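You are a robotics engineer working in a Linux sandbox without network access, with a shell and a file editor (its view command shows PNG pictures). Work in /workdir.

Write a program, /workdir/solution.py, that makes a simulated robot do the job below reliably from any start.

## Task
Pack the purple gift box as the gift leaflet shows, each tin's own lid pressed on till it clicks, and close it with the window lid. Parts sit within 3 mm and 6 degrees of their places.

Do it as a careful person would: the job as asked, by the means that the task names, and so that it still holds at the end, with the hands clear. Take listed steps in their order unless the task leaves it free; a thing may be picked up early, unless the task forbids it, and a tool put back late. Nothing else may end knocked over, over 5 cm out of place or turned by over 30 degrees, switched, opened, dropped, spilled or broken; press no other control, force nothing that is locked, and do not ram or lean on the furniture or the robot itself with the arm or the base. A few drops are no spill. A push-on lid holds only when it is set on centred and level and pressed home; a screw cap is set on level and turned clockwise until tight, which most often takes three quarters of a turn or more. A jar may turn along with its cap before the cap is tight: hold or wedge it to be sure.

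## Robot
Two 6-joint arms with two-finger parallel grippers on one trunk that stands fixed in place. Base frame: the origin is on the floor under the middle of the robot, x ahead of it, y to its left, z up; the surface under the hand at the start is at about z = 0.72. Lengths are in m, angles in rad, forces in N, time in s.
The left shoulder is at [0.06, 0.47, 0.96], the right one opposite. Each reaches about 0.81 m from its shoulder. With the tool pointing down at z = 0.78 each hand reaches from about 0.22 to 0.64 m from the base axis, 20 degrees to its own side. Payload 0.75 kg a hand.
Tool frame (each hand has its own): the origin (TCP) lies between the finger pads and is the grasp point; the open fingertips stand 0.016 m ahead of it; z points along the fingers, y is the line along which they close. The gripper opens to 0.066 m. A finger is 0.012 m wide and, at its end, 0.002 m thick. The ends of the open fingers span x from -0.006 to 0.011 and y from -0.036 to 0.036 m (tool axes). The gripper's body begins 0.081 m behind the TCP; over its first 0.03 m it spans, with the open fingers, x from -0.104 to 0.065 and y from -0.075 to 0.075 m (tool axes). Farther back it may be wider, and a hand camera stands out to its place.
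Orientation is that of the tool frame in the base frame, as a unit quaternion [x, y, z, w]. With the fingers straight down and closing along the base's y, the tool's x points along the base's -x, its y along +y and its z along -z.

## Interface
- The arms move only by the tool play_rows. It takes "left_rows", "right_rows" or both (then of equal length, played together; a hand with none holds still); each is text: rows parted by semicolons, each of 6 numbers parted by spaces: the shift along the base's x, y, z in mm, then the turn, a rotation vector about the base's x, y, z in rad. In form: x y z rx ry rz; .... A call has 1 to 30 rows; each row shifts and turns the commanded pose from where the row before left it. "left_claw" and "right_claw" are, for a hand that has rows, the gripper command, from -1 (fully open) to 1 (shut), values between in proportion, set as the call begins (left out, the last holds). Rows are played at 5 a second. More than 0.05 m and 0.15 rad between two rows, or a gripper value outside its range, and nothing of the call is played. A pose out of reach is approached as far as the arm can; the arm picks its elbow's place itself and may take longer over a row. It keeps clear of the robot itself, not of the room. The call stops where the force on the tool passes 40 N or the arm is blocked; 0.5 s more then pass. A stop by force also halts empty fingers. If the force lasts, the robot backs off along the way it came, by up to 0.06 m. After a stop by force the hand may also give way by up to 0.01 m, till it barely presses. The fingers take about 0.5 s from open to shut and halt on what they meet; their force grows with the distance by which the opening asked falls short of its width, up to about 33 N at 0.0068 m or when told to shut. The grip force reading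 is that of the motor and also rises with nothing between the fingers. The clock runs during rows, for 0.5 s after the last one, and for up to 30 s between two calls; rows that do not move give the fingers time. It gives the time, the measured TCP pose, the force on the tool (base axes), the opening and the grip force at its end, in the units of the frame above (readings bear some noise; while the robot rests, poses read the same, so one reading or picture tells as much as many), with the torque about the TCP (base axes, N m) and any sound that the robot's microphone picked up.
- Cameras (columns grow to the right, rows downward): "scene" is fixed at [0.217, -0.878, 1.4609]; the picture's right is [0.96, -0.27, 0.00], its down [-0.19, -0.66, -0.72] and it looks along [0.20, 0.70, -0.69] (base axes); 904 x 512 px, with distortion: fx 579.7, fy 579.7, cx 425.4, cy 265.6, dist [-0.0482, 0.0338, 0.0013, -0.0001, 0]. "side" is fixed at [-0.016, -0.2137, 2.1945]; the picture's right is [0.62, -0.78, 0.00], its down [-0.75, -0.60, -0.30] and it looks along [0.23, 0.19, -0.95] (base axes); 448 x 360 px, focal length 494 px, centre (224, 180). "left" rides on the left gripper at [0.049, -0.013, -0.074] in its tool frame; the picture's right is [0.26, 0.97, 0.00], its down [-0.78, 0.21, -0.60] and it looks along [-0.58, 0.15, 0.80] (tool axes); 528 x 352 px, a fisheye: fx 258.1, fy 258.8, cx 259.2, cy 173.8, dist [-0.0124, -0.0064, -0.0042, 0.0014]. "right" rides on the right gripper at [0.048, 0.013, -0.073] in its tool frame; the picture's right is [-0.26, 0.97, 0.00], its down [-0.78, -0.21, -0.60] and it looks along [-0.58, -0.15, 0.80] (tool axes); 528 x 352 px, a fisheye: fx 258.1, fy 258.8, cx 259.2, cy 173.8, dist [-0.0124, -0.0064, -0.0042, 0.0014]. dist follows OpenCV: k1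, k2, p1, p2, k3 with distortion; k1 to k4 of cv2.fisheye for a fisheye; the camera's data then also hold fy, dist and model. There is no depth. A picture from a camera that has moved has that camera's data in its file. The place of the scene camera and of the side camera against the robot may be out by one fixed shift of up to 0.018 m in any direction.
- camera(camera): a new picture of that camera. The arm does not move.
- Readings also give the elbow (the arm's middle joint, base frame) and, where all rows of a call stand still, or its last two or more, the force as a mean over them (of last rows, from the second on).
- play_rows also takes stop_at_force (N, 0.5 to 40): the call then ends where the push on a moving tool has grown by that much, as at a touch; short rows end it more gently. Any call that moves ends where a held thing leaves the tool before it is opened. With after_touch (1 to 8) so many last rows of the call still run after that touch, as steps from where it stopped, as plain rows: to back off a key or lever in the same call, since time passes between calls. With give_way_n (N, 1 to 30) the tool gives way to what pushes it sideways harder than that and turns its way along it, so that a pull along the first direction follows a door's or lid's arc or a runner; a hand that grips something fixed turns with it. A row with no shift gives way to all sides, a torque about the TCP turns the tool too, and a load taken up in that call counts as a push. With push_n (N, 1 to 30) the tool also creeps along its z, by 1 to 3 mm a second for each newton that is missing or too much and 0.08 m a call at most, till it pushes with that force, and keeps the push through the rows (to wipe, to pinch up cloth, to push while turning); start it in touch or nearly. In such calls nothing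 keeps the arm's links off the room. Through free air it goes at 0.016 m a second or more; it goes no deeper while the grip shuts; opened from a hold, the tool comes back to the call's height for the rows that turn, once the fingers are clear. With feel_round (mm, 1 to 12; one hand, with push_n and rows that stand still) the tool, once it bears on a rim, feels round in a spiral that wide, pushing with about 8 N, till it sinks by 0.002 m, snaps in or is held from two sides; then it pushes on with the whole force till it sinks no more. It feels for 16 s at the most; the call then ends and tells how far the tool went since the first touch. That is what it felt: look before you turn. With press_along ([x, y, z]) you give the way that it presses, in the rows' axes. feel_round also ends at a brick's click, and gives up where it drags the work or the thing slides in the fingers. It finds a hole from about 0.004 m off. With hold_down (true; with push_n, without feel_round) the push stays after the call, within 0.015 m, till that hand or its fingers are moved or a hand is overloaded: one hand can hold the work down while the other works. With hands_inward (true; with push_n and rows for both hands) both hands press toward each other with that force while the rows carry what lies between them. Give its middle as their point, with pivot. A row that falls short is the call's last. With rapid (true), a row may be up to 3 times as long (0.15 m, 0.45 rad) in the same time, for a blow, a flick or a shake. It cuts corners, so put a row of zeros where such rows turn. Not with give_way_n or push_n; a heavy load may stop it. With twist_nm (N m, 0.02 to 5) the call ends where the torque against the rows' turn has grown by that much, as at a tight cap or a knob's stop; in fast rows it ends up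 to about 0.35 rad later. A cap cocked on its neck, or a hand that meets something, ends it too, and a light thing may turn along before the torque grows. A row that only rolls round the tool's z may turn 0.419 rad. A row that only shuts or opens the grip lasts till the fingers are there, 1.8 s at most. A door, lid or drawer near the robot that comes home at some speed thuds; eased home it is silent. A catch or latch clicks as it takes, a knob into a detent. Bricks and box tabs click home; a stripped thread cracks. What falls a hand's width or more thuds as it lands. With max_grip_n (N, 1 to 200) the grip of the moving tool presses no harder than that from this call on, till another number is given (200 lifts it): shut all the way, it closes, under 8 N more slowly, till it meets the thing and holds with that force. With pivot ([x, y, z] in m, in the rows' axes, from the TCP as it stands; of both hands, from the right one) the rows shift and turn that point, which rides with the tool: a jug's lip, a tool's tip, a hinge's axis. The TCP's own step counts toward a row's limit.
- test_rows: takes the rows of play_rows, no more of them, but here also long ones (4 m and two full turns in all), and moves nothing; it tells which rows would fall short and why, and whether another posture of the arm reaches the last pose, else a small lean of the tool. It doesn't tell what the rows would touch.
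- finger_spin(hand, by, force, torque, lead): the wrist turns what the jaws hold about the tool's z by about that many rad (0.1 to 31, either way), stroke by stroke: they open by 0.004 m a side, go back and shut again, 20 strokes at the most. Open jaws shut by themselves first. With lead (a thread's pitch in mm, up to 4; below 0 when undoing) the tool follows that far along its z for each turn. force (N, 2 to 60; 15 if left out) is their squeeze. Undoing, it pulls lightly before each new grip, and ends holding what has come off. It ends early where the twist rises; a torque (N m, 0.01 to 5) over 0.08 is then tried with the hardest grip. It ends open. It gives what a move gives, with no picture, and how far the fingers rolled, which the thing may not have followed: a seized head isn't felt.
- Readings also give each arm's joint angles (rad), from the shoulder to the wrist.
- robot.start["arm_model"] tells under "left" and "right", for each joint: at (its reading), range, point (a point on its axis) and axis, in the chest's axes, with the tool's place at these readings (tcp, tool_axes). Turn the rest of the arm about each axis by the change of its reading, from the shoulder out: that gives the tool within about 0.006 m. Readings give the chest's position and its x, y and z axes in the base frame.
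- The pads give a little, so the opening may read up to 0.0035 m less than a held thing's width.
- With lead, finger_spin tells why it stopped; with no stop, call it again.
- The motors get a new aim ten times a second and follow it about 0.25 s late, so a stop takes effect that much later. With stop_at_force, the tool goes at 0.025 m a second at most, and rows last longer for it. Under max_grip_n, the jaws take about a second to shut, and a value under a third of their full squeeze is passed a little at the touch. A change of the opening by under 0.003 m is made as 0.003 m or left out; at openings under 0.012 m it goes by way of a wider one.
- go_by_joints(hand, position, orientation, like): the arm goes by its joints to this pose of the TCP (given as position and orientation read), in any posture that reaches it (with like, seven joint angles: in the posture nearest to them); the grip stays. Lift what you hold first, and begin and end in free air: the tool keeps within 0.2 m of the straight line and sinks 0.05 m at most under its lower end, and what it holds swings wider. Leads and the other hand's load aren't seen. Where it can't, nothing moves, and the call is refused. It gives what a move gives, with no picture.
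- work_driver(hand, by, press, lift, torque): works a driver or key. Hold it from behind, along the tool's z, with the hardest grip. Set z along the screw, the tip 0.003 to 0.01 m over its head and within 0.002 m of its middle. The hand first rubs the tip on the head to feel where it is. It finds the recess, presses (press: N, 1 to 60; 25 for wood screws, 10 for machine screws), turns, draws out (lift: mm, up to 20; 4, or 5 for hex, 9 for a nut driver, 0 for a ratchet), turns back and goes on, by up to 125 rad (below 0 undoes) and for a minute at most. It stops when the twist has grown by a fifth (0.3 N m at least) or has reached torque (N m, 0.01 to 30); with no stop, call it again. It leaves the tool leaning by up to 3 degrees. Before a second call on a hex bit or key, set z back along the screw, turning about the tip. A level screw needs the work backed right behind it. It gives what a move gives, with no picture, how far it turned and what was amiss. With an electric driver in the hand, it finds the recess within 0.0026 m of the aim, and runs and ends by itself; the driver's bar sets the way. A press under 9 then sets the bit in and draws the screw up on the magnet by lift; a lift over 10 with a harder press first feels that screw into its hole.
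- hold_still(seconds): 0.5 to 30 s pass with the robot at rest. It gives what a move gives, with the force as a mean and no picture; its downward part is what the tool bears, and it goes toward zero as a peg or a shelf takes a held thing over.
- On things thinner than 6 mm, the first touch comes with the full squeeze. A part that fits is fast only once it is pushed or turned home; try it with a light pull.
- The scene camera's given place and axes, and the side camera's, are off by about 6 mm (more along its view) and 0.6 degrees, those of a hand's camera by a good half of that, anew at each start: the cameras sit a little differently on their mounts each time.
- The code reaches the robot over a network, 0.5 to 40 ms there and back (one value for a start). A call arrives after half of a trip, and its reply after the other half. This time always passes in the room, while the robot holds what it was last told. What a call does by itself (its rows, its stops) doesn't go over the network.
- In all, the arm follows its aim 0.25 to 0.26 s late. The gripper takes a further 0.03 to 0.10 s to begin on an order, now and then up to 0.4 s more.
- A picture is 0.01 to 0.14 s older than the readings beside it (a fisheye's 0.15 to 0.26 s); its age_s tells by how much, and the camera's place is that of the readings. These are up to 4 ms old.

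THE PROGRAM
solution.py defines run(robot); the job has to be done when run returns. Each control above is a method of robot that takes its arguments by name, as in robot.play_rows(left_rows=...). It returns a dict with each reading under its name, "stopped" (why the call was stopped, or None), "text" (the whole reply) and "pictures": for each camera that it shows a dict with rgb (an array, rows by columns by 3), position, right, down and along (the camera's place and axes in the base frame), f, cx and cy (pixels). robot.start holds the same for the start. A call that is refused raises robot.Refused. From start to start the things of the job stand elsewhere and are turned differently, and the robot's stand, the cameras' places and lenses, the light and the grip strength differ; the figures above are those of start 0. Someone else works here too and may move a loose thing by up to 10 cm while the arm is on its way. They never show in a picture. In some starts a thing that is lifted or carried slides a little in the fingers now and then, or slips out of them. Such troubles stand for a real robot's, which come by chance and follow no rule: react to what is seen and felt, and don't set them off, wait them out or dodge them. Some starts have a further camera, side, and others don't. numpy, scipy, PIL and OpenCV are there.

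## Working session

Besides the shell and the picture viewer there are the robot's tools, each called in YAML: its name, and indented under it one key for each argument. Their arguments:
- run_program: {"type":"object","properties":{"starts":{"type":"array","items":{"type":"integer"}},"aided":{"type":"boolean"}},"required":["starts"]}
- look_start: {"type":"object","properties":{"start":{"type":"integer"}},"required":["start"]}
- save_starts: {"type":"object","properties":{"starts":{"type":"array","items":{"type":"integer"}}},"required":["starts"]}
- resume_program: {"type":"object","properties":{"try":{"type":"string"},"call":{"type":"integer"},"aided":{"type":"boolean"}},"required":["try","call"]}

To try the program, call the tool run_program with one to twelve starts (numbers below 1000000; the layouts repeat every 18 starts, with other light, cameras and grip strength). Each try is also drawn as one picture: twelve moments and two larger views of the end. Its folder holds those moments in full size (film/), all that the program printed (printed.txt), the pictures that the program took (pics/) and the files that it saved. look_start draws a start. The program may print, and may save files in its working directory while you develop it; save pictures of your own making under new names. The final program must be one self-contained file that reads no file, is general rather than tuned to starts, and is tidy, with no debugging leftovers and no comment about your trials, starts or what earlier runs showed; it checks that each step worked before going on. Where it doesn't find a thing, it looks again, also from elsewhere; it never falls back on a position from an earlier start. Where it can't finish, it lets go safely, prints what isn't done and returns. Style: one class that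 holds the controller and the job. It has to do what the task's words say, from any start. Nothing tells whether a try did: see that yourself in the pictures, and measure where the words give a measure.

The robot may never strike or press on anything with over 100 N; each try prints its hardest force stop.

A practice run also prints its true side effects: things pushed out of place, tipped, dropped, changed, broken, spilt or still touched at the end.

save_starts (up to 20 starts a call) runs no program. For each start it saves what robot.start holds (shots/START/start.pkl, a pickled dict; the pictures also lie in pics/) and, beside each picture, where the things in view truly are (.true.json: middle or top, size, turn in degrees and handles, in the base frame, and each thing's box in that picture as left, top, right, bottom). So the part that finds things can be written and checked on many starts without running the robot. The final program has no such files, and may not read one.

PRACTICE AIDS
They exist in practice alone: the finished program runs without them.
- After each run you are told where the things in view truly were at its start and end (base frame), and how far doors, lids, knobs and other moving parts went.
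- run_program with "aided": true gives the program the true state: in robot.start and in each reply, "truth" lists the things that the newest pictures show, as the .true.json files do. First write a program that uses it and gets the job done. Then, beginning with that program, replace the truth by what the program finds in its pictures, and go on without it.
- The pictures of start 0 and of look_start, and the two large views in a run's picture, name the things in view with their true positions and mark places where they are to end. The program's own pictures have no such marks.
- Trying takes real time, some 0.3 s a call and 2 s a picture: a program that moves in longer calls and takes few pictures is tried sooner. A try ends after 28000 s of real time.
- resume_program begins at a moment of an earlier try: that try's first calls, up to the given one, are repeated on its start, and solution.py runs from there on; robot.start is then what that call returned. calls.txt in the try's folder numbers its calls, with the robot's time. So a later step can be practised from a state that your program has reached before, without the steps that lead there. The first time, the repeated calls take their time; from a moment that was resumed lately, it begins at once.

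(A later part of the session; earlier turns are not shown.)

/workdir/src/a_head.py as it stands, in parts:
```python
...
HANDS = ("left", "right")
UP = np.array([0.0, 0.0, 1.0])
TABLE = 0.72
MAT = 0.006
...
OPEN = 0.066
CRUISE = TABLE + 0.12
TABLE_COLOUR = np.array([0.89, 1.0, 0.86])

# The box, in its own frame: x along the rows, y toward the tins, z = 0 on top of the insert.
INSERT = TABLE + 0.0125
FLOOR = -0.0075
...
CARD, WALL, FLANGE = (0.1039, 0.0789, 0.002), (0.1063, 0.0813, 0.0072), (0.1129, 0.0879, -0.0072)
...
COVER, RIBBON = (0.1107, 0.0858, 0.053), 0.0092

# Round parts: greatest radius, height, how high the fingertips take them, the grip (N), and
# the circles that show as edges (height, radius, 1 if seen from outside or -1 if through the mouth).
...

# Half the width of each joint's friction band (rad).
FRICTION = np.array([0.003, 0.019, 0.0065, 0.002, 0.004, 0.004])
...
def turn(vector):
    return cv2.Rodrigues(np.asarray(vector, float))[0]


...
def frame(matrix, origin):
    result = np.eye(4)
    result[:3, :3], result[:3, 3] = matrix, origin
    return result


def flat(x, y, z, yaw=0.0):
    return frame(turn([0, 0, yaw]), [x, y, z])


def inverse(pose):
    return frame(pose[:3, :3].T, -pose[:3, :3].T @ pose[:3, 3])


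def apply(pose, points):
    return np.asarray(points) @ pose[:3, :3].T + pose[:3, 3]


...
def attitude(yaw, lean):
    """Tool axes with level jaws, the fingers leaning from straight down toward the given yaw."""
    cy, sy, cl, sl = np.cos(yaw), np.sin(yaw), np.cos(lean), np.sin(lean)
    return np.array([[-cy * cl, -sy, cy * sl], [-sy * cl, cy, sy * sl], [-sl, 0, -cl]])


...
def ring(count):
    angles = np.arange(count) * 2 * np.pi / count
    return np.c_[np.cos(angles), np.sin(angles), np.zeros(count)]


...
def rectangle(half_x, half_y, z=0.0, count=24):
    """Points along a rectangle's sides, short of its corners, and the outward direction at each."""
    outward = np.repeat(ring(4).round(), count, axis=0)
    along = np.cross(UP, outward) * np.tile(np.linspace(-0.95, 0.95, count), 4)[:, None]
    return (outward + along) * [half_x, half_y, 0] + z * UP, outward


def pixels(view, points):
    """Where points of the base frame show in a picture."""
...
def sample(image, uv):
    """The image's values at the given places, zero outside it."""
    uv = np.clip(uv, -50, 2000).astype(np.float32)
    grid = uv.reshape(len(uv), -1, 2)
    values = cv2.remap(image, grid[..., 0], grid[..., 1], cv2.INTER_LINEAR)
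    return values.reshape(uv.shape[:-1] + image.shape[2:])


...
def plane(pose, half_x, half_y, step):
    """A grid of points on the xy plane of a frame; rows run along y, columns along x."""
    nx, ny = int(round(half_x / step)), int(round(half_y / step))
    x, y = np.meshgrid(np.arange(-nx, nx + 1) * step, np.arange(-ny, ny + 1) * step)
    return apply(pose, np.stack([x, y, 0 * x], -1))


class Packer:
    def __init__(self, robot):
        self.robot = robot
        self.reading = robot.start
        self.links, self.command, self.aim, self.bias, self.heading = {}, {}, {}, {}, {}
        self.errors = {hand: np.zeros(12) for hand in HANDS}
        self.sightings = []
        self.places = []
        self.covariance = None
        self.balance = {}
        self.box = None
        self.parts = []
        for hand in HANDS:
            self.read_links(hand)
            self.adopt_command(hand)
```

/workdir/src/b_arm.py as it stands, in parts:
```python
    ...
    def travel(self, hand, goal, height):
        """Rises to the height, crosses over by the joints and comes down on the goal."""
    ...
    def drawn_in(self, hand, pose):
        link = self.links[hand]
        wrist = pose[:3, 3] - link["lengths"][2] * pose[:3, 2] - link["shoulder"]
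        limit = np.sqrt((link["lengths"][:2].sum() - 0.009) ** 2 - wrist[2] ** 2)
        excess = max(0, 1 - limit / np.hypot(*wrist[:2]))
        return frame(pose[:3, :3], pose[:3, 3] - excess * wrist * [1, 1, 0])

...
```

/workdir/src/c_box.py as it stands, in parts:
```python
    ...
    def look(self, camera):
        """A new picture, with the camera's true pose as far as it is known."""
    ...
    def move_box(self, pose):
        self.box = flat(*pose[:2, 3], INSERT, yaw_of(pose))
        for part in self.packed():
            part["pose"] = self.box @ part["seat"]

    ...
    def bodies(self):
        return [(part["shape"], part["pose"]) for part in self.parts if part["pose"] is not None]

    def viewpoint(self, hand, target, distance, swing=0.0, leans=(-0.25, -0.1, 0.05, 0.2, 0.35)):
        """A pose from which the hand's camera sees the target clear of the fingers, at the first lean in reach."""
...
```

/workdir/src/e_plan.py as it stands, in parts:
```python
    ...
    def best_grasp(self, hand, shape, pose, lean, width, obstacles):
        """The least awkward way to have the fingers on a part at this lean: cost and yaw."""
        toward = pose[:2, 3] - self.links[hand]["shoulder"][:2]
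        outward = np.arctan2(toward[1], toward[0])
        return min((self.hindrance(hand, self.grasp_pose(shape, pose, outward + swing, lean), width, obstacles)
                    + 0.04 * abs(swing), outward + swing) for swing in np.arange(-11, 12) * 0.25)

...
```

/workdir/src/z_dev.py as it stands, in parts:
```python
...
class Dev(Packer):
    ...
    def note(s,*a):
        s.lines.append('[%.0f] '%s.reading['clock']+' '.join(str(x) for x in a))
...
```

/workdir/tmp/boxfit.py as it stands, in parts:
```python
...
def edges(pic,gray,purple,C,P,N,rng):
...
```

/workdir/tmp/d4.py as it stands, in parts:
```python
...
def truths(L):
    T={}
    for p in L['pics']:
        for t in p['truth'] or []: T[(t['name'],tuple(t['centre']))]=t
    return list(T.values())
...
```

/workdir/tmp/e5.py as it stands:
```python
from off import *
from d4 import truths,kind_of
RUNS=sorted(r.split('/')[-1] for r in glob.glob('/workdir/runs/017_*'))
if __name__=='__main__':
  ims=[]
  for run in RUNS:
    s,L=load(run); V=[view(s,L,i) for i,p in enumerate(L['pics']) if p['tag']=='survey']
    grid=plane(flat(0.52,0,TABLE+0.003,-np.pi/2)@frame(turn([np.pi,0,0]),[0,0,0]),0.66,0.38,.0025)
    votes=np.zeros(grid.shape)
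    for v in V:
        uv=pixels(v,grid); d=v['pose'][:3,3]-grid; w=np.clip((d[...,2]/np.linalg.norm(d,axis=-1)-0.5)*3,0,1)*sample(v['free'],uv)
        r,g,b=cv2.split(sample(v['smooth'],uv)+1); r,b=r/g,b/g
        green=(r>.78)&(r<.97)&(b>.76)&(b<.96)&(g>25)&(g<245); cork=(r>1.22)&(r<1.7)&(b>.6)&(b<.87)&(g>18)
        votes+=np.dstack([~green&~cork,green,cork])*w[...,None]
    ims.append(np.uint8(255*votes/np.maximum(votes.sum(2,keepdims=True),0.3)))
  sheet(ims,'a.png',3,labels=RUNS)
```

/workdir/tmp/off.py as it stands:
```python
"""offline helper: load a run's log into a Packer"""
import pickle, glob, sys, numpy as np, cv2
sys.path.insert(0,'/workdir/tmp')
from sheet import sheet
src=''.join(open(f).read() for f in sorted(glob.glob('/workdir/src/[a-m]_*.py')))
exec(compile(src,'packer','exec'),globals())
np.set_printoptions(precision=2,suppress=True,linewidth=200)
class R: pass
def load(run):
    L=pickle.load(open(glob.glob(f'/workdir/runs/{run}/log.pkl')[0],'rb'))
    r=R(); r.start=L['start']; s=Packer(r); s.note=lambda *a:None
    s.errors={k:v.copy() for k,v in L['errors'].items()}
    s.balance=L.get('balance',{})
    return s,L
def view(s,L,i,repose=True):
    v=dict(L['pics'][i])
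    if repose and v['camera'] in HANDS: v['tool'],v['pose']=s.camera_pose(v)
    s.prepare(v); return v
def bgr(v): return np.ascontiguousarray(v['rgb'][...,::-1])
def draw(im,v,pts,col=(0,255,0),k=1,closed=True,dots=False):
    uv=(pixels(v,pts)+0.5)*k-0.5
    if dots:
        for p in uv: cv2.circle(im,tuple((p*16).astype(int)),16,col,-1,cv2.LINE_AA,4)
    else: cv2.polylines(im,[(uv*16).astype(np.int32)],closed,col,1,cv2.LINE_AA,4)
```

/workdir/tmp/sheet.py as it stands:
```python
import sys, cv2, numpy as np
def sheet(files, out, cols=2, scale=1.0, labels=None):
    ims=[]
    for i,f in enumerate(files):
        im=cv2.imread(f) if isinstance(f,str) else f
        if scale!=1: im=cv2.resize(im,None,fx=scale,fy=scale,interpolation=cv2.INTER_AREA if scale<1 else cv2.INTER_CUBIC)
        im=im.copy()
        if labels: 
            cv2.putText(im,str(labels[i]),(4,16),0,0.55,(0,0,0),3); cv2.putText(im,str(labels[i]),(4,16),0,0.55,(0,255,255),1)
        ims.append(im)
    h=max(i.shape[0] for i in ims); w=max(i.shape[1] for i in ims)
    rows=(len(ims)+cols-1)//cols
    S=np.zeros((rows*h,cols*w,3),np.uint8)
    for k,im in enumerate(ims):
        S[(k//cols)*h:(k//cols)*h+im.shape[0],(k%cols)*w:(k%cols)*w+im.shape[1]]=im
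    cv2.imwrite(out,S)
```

View /workdir/tmp/a.png

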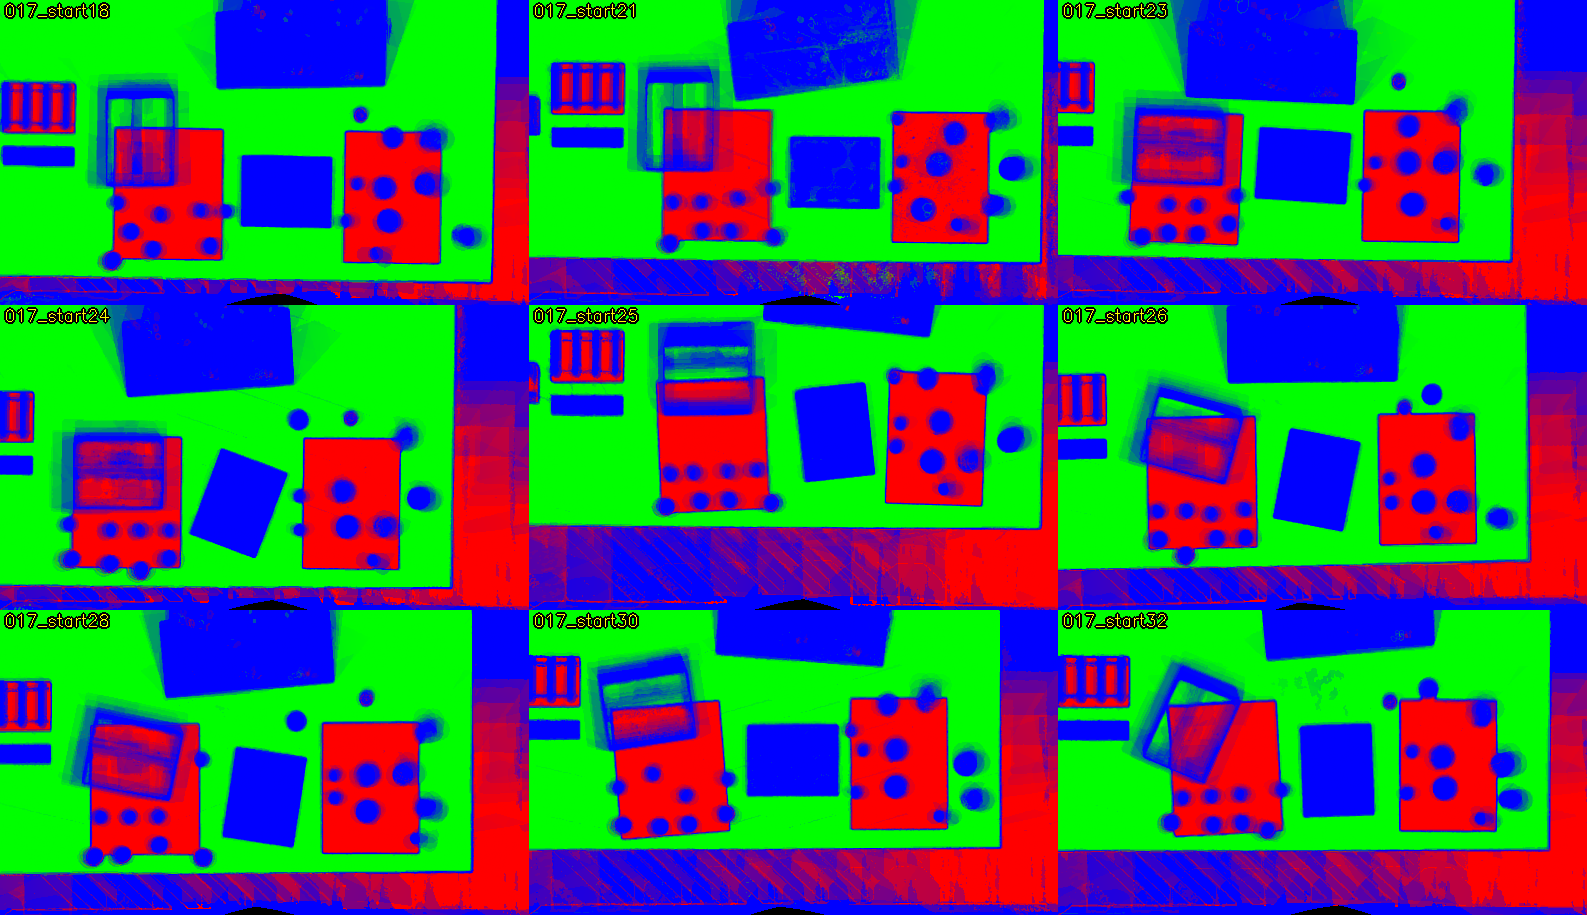

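```bash
cd /workdir && python3 - <<'EOF'
import re
p='src/a_head.py'; t=open(p).read()
a=t.index('# Round parts:'); b=t.index('# Half the width of each joint')
t=t[:a]+'''# Round parts: greatest radius, height, how high the fingertips take them, the grip (N), how high they sit
# in the part under them, and their edge circles (height, radius, 1 if seen from outside or -1 if from inside).
Shape = namedtuple("Shape", "radius height tips grip rise edges")
CUP = Shape(0.0205, 0.017, 0.0075, 14, 0, [(0.017, 0.0202, 0), (0.017, 0.0189, 0), (0.0015, 0.0202, 1)])
REFILL = Shape(0.018, 0.0175, 0.008, 14, 0.0015, [(0.0175, 0.0177, 0), (0.002, 0.0178, 1)])
MELT = Shape(0.015, 0.019, 0.006, 14, 0, [(0.019, 0.0121, 0), (0.013, 0.0149, 1)])
TUBE = Shape(0.015, 0.042, 0.017, 16, 0, [(0.042, 0.0145, 0), (0.03, 0.015, 1), (0.012, 0.015, 1), (0.001, 0.0149, 1)])
TIN = Shape(0.028, 0.039, 0.019, 25, 0, [(0.039, 0.026, 0), (0.031, 0.0253, -1), (0.027, 0.0282, 1)])
LID = Shape(0.0285, 0.012, 0.004, 20, 0.028, [(0.012, 0.0273, 0), (0.001, 0.0283, 1)])

# The parts in the leaflet's order: name, shape, pocket, and the ranges of red and of blue over green on its top.
METALS = ("gold", "black", "silver")
LEAFLET = ([("red cup", CUP, pocket, (1.6, 9.0), (0.6, 1.3)) for pocket in (3, 4, 5, 6)]
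           + [("refill", REFILL, pocket, (0.9, 1.15), (0.78, 1.05)) for pocket in (3, 4, 5, 6)]
           + [("pink melt", MELT, 7, (0.95, 1.5), (0.97, 1.16)), ("green melt", MELT, 8, (0.3, 0.85), (0.2, 0.76)),
              ("orange melt", MELT, 9, (0.95, 2.2), (0.0, 0.74)), ("blue tube", TUBE, 10, (0.2, 0.9), (1.15, 3.0))]
           + [(metal + " tin", TIN, pocket, (0.9, 1.15), (0.76, 1.05)) for pocket, metal in enumerate(METALS)]
           + [(metal + " lid", LID, pocket, (0.9, 1.35), (0.2, 1.08)) for pocket, metal in enumerate(METALS)])

# The map of the table: its middle, half its sides and its step.
MAP = (0.52, 0.0, 0.38, 0.66, 0.002)

'''+t[b:]
t=t.replace('''CRUISE = TABLE + 0.12
''','''CRUISE = TABLE + 0.12
STAND = 0.19
''')
t=t.replace('''class Packer:''','''def disc(radius):
    return cv2.getStructuringElement(cv2.MORPH_ELLIPSE, (2 * int(radius / MAP[4]) + 1,) * 2)


def signed_distance(mask):
    """Distance of each map cell from the mask's border, positive inside."""
    inside, outside = (cv2.distanceTransform(np.uint8(side), cv2.DIST_L2, 5) for side in (mask > 0, mask == 0))
    return np.clip(inside - outside, -500, 500) * MAP[4]


def beyond(pose, halves, points):
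    """How far points lie outside a level rectangle."""
    excess = np.abs(apply(inverse(pose), points)[..., :2]) - halves[:2]
    return np.linalg.norm(np.maximum(excess, 0), axis=-1) + np.minimum(excess.max(-1), 0)


def edge_directions(image, softness):
    """For each pixel, how strong its edge is (up to 1) and which way it runs (as a doubled angle)."""
    dx, dy = cv2.Sobel(image, -1, 1, 0) / 4, cv2.Sobel(image, -1, 0, 1) / 4
    field = np.dstack([(dx * dx - dy * dy).sum(2), (2 * dx * dy).sum(2)])
    size = np.sqrt(np.linalg.norm(field, axis=2, keepdims=True)) + 1e-3
    return field / size / (size + softness)


def materials(image):
    """Masks of the table's green, the mats' cork, the box's purple and the ribbon's yellow."""
    r, g, b = cv2.split(image + 1)
    r, b = r / g, b / g
    green = (r > 0.78) & (r < 0.97) & (b > 0.76) & (b < 0.96) & (g > 25) & (g < 245)
    cork = (r > 1.22) & (r < 1.7) & (b > 0.6) & (b < 0.87) & (g > 18)
    purple = (r > 1.1) & (b > 1.05) & (b > 0.7 * r)
    yellow = (r > 0.95) & (r < 1.35) & (b < 0.7)
    return np.dstack([green, cork, purple, yellow]).astype(np.float32)


class Packer:''')
t=t.replace('''        self.box = None
        self.parts = []
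''','''        self.box = self.cover = self.ground = self.working = None
        self.scenery = np.zeros((0, 4))
        self.parts = [dict(name=name, shape=shape, pocket=pocket, colour=np.array([red, blue]),
                           pose=None, seat=None, tried=[]) for name, shape, pocket, red, blue in LEAFLET]
''')
open(p,'w').write(t)
EOF
git init -q 2>/dev/null; mv src/d_parts.py src/e_parts.py; mv src/e_plan.py src/f_plan.py
cat > src/d_survey.py <<'EOF'
    # ---------------------------------------------------------------- finding what is on the table

    def scan(self, hand):
        """Overlapping pictures of the hand's half of the table."""
        side, views = np.sign(self.links[hand]["shoulder"][1]), []
        stops = [(0.62, 0.1), (0.52, -0.1), (0.42, -0.25), (0.3, -0.3)]
        for y in (0.1, 0.28, 0.46):
            for x, lean in stops:
                self.travel(hand, self.drawn_in(hand, frame(attitude(0, lean), [x, side * y, TABLE + 0.3])))
                views.append(self.look(hand))
            stops.reverse()
        return views

    def look_about(self, spot):
        """Pictures of a place's surroundings from four sides."""
        hand = min(HANDS, key=lambda hand: self.distance(hand, spot))
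        self.use(hand)
        views = []
        for offset, swing in zip(ring(4), (0.0, 1.0, 0.0, -1.0)):
            self.travel(hand, self.viewpoint(hand, np.r_[spot[:2], TABLE] + 0.05 * offset, 0.35, swing))
            views.append(self.look(hand))
        return views

    @staticmethod
    def fuse(views, grid, measure, margin=0.0):
        """The mean of what a measure finds in the pictures when they are drawn onto a grid."""
        total = None
        for view in views:
            rays = np.float32(view["pose"][:3, 3] - grid)
            steep = np.clip(5 * rays[..., 2] / np.linalg.norm(rays, axis=-1) - 3, 0, 1)
            left, top, width, height = cv2.boundingRect(np.uint8(steep > 0))
            window = np.s_[top:top + max(height, 2), left:left + max(width, 2)]
            uv = pixels(view, grid[window])
            weight = steep[window] * cv2.erode(sample(view["free"], uv), disc(margin))
            values = np.dstack([measure(sample(view["smooth"], uv)), np.ones_like(weight)])
            if total is None:
                total = np.zeros(grid.shape[:2] + values.shape[2:], np.float32)
            total[window] += values * weight[..., None]
        return total[..., :-1] / np.maximum(total[..., -1:], 0.5)

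    def map_ground(self, views):
        """Maps how far each place is inside the mats, inside the table's edge and inside other furnishings."""
        grid = plane(flat(*MAP[:2], TABLE + MAT / 2), *MAP[2:])
        green, cork = cv2.split(np.uint8(self.fuse(views, grid, materials)[..., :2] > 0.35))
        table, mats = np.zeros_like(green), np.zeros_like(green)
        cv2.fillConvexPoly(table, cv2.convexHull(cv2.findNonZero(cv2.morphologyEx(green, cv2.MORPH_OPEN, disc(0.01)))), 1)
        cork = cv2.morphologyEx(cork * cv2.erode(table, disc(0.004)), cv2.MORPH_OPEN, disc(0.004))
        for outline in cv2.findContours(cv2.morphologyEx(cork, cv2.MORPH_CLOSE, disc(0.012)),
                                        cv2.RETR_EXTERNAL, cv2.CHAIN_APPROX_SIMPLE)[0]:
            if cv2.contourArea(outline) * MAP[4] ** 2 > 0.035:
                cv2.fillConvexPoly(mats, np.int32(np.round(cv2.boxPoints(cv2.minAreaRect(outline)))), 1)
        other = (table > 0) & (green + mats == 0) & (beyond(self.box, FLANGE, grid) > 0.015)
        other = cv2.morphologyEx(np.uint8(other), cv2.MORPH_OPEN, disc(0.045))
        self.ground = np.dstack([signed_distance(mask) for mask in (mats, table, other)]).astype(np.float32)
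        depth = np.cumsum(other, axis=1) * MAP[4]
        self.scenery = np.c_[grid[::15, ::15, :2].reshape(-1, 2), np.full(depth[::15, ::15].size, 0.025),
                             TABLE + 0.02 + 2 * depth[::15, ::15].ravel()][other[::15, ::15].ravel() > 0]

    def ground_at(self, points):
        """The map's three distances at the given places."""
        cells = (np.asarray(points)[..., :2] - MAP[:2] + MAP[2:4]) / MAP[4]
        return sample(self.ground, cells[None])[0] if cells.ndim < 3 else sample(self.ground, cells)

    def footing(self, shape, points):
        """How high a part's foot is if it stands at these places: on the table, on a mat, across its edge or in the box."""
        off_mat = -self.ground_at(points)[..., 0]
        height = np.where(off_mat < shape.radius, MAT * shape.radius / (shape.radius + np.maximum(off_mat, 0)), 0)
        return np.where(beyond(self.box, WALL, points) < 0, INSERT + FLOOR / 2, TABLE + height)

    def likeness(self, views, shape, area):
        """Over an area of the map: the tops' places, how much each is like this shape's, and its colour."""
        grid = plane(flat(*area[:2], 0), *area[2:4], MAP[4])
        grid[..., 2] = cv2.GaussianBlur(self.footing(shape, grid), (0, 0), 2) + shape.height
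        spots = plane(np.eye(4), 0.032, 0.032, MAP[4])
        radii, angles = np.linalg.norm(spots, axis=2), 2 * np.arctan2(spots[..., 1], spots[..., 0])
        rim, top = np.exp(-((radii - shape.edges[0][1]) / 0.0014) ** 2), 1.0 * (radii < 0.75 * shape.edges[0][1])
        rim, top = rim / rim.sum(), top / top.sum()

        def measure(image):
            field = edge_directions(image, 25)
            round_edge = sum(cv2.filter2D(field[..., i], -1, rim * wave(angles)) for i, wave in enumerate((np.cos, np.sin)))
            inside = cv2.filter2D(np.dstack([materials(image)[..., :2].sum(2), image]), -1, top)
            return np.dstack([round_edge - 0.4 * inside[..., 0], inside[..., 1:]])

        fused = self.fuse(views, grid, measure, shape.radius)
        ground = self.ground_at(grid)
        scores = fused[..., 0] * (ground[..., 1] > 0) * (ground[..., 2] < 0)
        return grid, scores, fused[..., [1, 3]] / (fused[..., [2]] + 1)

    def locate(self, views, area=MAP):
        """Gives the parts whose place isn't known the likeliest places that no other part has."""
        missing, maps, offers = [part for part in self.parts if part["pose"] is None], {}, []
        for part in missing:
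            shape = part["shape"]
            if shape.height not in maps:
                maps[shape.height] = self.likeness(views, shape, area)
            grid, scores, colours = maps[shape.height]
            scores = scores - 4 * np.abs(colours - np.clip(colours, *part["colour"].T)).sum(2)
            peaks = (scores > 0.3) & (scores == cv2.dilate(scores, disc(0.008)))
            offers += [(score, part, top) for score, top in zip(scores[peaks], grid[peaks])]
        for score, part, top in sorted(offers, key=lambda offer: -offer[0]):
            gaps = [np.linalg.norm(pose[:2, 3] - top[:2]) - shape.radius for shape, pose in self.bodies()]
            if part["pose"] is None and min(gaps, default=1) > 0.6 * part["shape"].radius:
                part["pose"] = flat(*(top - part["shape"].height * UP))
                self.note("located", part["name"], top * 1000, "%.2f" % score)

    def sort_metals(self, views):
        """Tells gold, black and silver apart: by the tins' necks and by the lids' tops."""
        for shape, radius, height, facing in ((TIN, 0.027, 0.032, 0.3), (LID, 0.017, 0.012, -1.0)):
            group, found = [part for part in self.parts if part["shape"] is shape], []
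            for part in group:
                points, colours = apply(part["pose"], ring(24) * radius + height * UP), []
                for view in views:
                    rays = view["pose"][:3, 3] - points
                    rays /= np.linalg.norm(rays, axis=1)[:, None]
                    uv = pixels(view, points)
                    seen = (sample(view["free"], uv) > 0) & ((rays * ring(24)).sum(1) > facing) & (rays[:, 2] > 0.6)
                    colours += list(sample(view["smooth"], uv)[seen])
                found.append((np.median(colours, axis=0) + 8, part["pose"]))
            found.sort(key=lambda entry: entry[0][2] / entry[0][1])
            found[1:] = sorted(found[1:], key=lambda entry: entry[0][1])
            self.note("metals", [entry[0] for entry in found])
            for part, (_, pose) in zip(group, found):
                part["pose"] = pose

    def search_cover(self, views, area=MAP):
        """Finds the window lid by its ribbon and its outline."""
        step = 0.004
        grid = plane(flat(*area[:2], TABLE + MAT + COVER[2]), area[2] + 0.05, area[3] + 0.05, step)
        seen = np.ascontiguousarray(self.fuse(views, grid, materials)[..., 2:])
        spots = plane(np.eye(4), 0.144, 0.144, step)
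        best = (0.8, None)
        for yaw in np.arange(0, np.pi, 0.05):
            local = np.abs(spots @ turn([0, 0, yaw]))
            outside = beyond(np.eye(4), COVER, local)
            ribbon, outline = (local[..., 1] < RIBBON) & (outside < 0), np.abs(outside + 0.002) < 0.004
            flanks = (np.abs(local[..., 1] - 0.025) < 0.01) & (outside < 0)
            pattern = np.dstack([outline / outline.sum(), ribbon / ribbon.sum() - flanks / flanks.sum()])
            scores = cv2.matchTemplate(seen, np.float32(pattern), cv2.TM_CCORR)
            row, column = np.unravel_index(scores.argmax(), scores.shape)
            if scores[row, column] > best[0]:
                best = (scores[row, column], flat(*grid[row + len(spots) // 2, column + len(spots) // 2], yaw))
        self.note("cover", "%.2f" % best[0])
        self.cover = best[1]
EOF
cat > tmp/e6.py <<'EOF'
from off import *
from e5 import RUNS,truths
import time
def survey(run):
    s,L=load(run); V=[view(s,L,i) for i,p in enumerate(L['pics']) if p['tag']=='survey']; s.lines=[]; s.note=lambda *a:s.lines.append(a)
    x,y,yaw=L['places'][-1]; s.move_box(flat(x,y,INSERT,yaw))
    s.map_ground(V); s.locate(V); s.sort_metals(V); s.search_cover(V)
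    return s,L,V
if __name__=='__main__':
  for run in RUNS[int(sys.argv[1])::2]:
    t0=time.time(); s,L,V=survey(run); T=truths(L); bad=[]; worst=0
    for p in s.parts:
        if p['pose'] is None: bad.append(p['name']+' none'); continue
        if p['shape'] is LID: continue
        t=min(T,key=lambda t:np.linalg.norm(p['pose'][:2,3]-t['centre'][:2])); d=np.linalg.norm(p['pose'][:2,3]-t['centre'][:2]); worst=max(worst,d)
        if p['name'].split()[0] not in t['name'] or d>0.016: bad.append((p['name'],t['name'],d))
    sc={}
    for a in s.lines:
        if a[0]=='located': sc.setdefault(a[1].split()[-1],[]).append(float(a[3]))
    print(run,'%.0fs'%(time.time()-t0),bad,'worst %.0f'%(worst*1000),{k:min(v) for k,v in sc.items()},[np.round(a[1]).astype(int).tolist() for a in s.lines if a[0]=='metals'],s.lines[-1],len(s.scenery))
    pickle.dump(dict(ground=s.ground,scenery=s.scenery,poses=[p['pose'] for p in s.parts],cover=s.cover,box=s.box),open('surv_%s.pkl'%run,'wb'))
    grid=plane(flat(0.52,0,TABLE+0.015,-np.pi/2)@frame(turn([np.pi,0,0]),[0,0,0]),0.66,0.38,.0025)
    im=np.uint8(np.clip(s.fuse(V,grid,lambda im:im)[...,::-1],0,255)).copy(); g=s.ground_at(grid)
    for k,c in enumerate([(255,255,0),(0,255,0),(0,0,255)]): im[np.abs(g[...,k])<0.0025]=c
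    px=lambda p:(int((0.66-p[1])/.0025),int((0.9-p[0])/.0025))
    for p in s.parts:
        if p['pose'] is not None: cv2.circle(im,px(p['pose'][:3,3]),int(p['shape'].radius/.0025),(255,0,255),1); cv2.putText(im,''.join(w[0] for w in p['name'].split()),px(p['pose'][:3,3]+[-.03,0,0]),0,.4,(0,255,255),1)
    if s.cover is not None: cv2.polylines(im,[np.array([px(q) for q in apply(s.cover,rectangle(*COVER[:2])[0])])],True,(255,0,0),1)
    cv2.imwrite('s_%s.png'%run,im)
EOF
cd tmp; export OMP_NUM_THREADS=1; python3 e6.py 0 > o1.txt 2>&1 & python3 e6.py 1 > o2.txt 2>&1; wait; cat o1.txt o2.txt; python3 -c "
from sheet import *; import glob; sheet(sorted(glob.glob('s_017*.png')),'a.png',3)"
```

```text
017_start18 10s [] worst 9 {'refill': 0.79, 'melt': 0.6, 'lid': 0.56, 'tube': 0.68, 'tin': 0.54, 'cup': 0.57} [[[130, 95, 39], [37, 36, 30], [138, 122, 103]], [[198, 163, 67], [62, 59, 54], [190, 182, 166]]] ('cover', '1.34') 125
017_start23 10s [] worst 12 {'refill': 0.71, 'melt': 0.58, 'tin': 0.62, 'lid': 0.5, 'cup': 0.6, 'tube': 0.65} [[[127, 98, 46], [43, 42, 35], [126, 114, 94]], [[206, 172, 69], [65, 63, 56], [195, 185, 165]]] ('cover', '1.17') 132
017_start25 10s [] worst 10 {'refill': 0.79, 'melt': 0.58, 'tin': 0.57, 'lid': 0.47, 'tube': 0.67, 'cup': 0.6} [[[125, 105, 40], [42, 36, 29], [124, 112, 92]], [[208, 169, 64], [67, 63, 57], [193, 183, 158]]] ('cover', '1.33') 54
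017_start28 10s [] worst 10 {'refill': 0.7, 'tin': 0.52, 'melt': 0.59, 'lid': 0.48, 'cup': 0.54, 'tube': 0.57} [[[127, 95, 43], [45, 42, 36], [132, 130, 113]], [[176, 142, 57], [71, 68, 64], [186, 178, 161]]] ('cover', '1.23') 110
017_start32 10s [] worst 5 {'refill': 0.74, 'melt': 0.35, 'lid': 0.54, 'cup': 0.59, 'tin': 0.6, 'tube': 0.6} [[[143, 112, 50], [51, 47, 40], [143, 126, 107]], [[207, 172, 70], [73, 70, 65], [192, 185, 164]]] ('cover', '1.29') 70
017_start21 10s [] worst 8 {'refill': 0.64, 'melt': 0.66, 'tin': 0.51, 'tube': 0.66, 'lid': 0.53, 'cup': 0.58} [[[125, 111, 46], [47, 45, 39], [124, 128, 110]], [[182, 159, 64], [61, 60, 55], [175, 177, 160]]] ('cover', '1.35') 92
017_start24 10s [] worst 11 {'refill': 0.71, 'melt': 0.61, 'tin': 0.53, 'tube': 0.67, 'lid': 0.52, 'cup': 0.57} [[[132, 108, 46], [43, 38, 31], [124, 119, 99]], [[194, 161, 67], [71, 68, 63], [191, 186, 165]]] ('cover', '1.32') 116
017_start26 10s [] worst 11 {'refill': 0.84, 'tin': 0.64, 'melt': 0.53, 'lid': 0.51, 'tube': 0.64, 'cup': 0.58} [[[121, 88, 39], [46, 44, 37], [136, 122, 102]], [[193, 160, 65], [63, 60, 52], [187, 178, 158]]] ('cover', '1.41') 113
017_start30 10s [] worst 8 {'refill': 0.74, 'melt': 0.64, 'tin': 0.6, 'lid': 0.48, 'cup': 0.61, 'tube': 0.6} [[[119, 97, 39], [36, 35, 29], [121, 105, 86]], [[194, 159, 62], [67, 62, 58], [190, 180, 160]]] ('cover', '1.20') 78
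```

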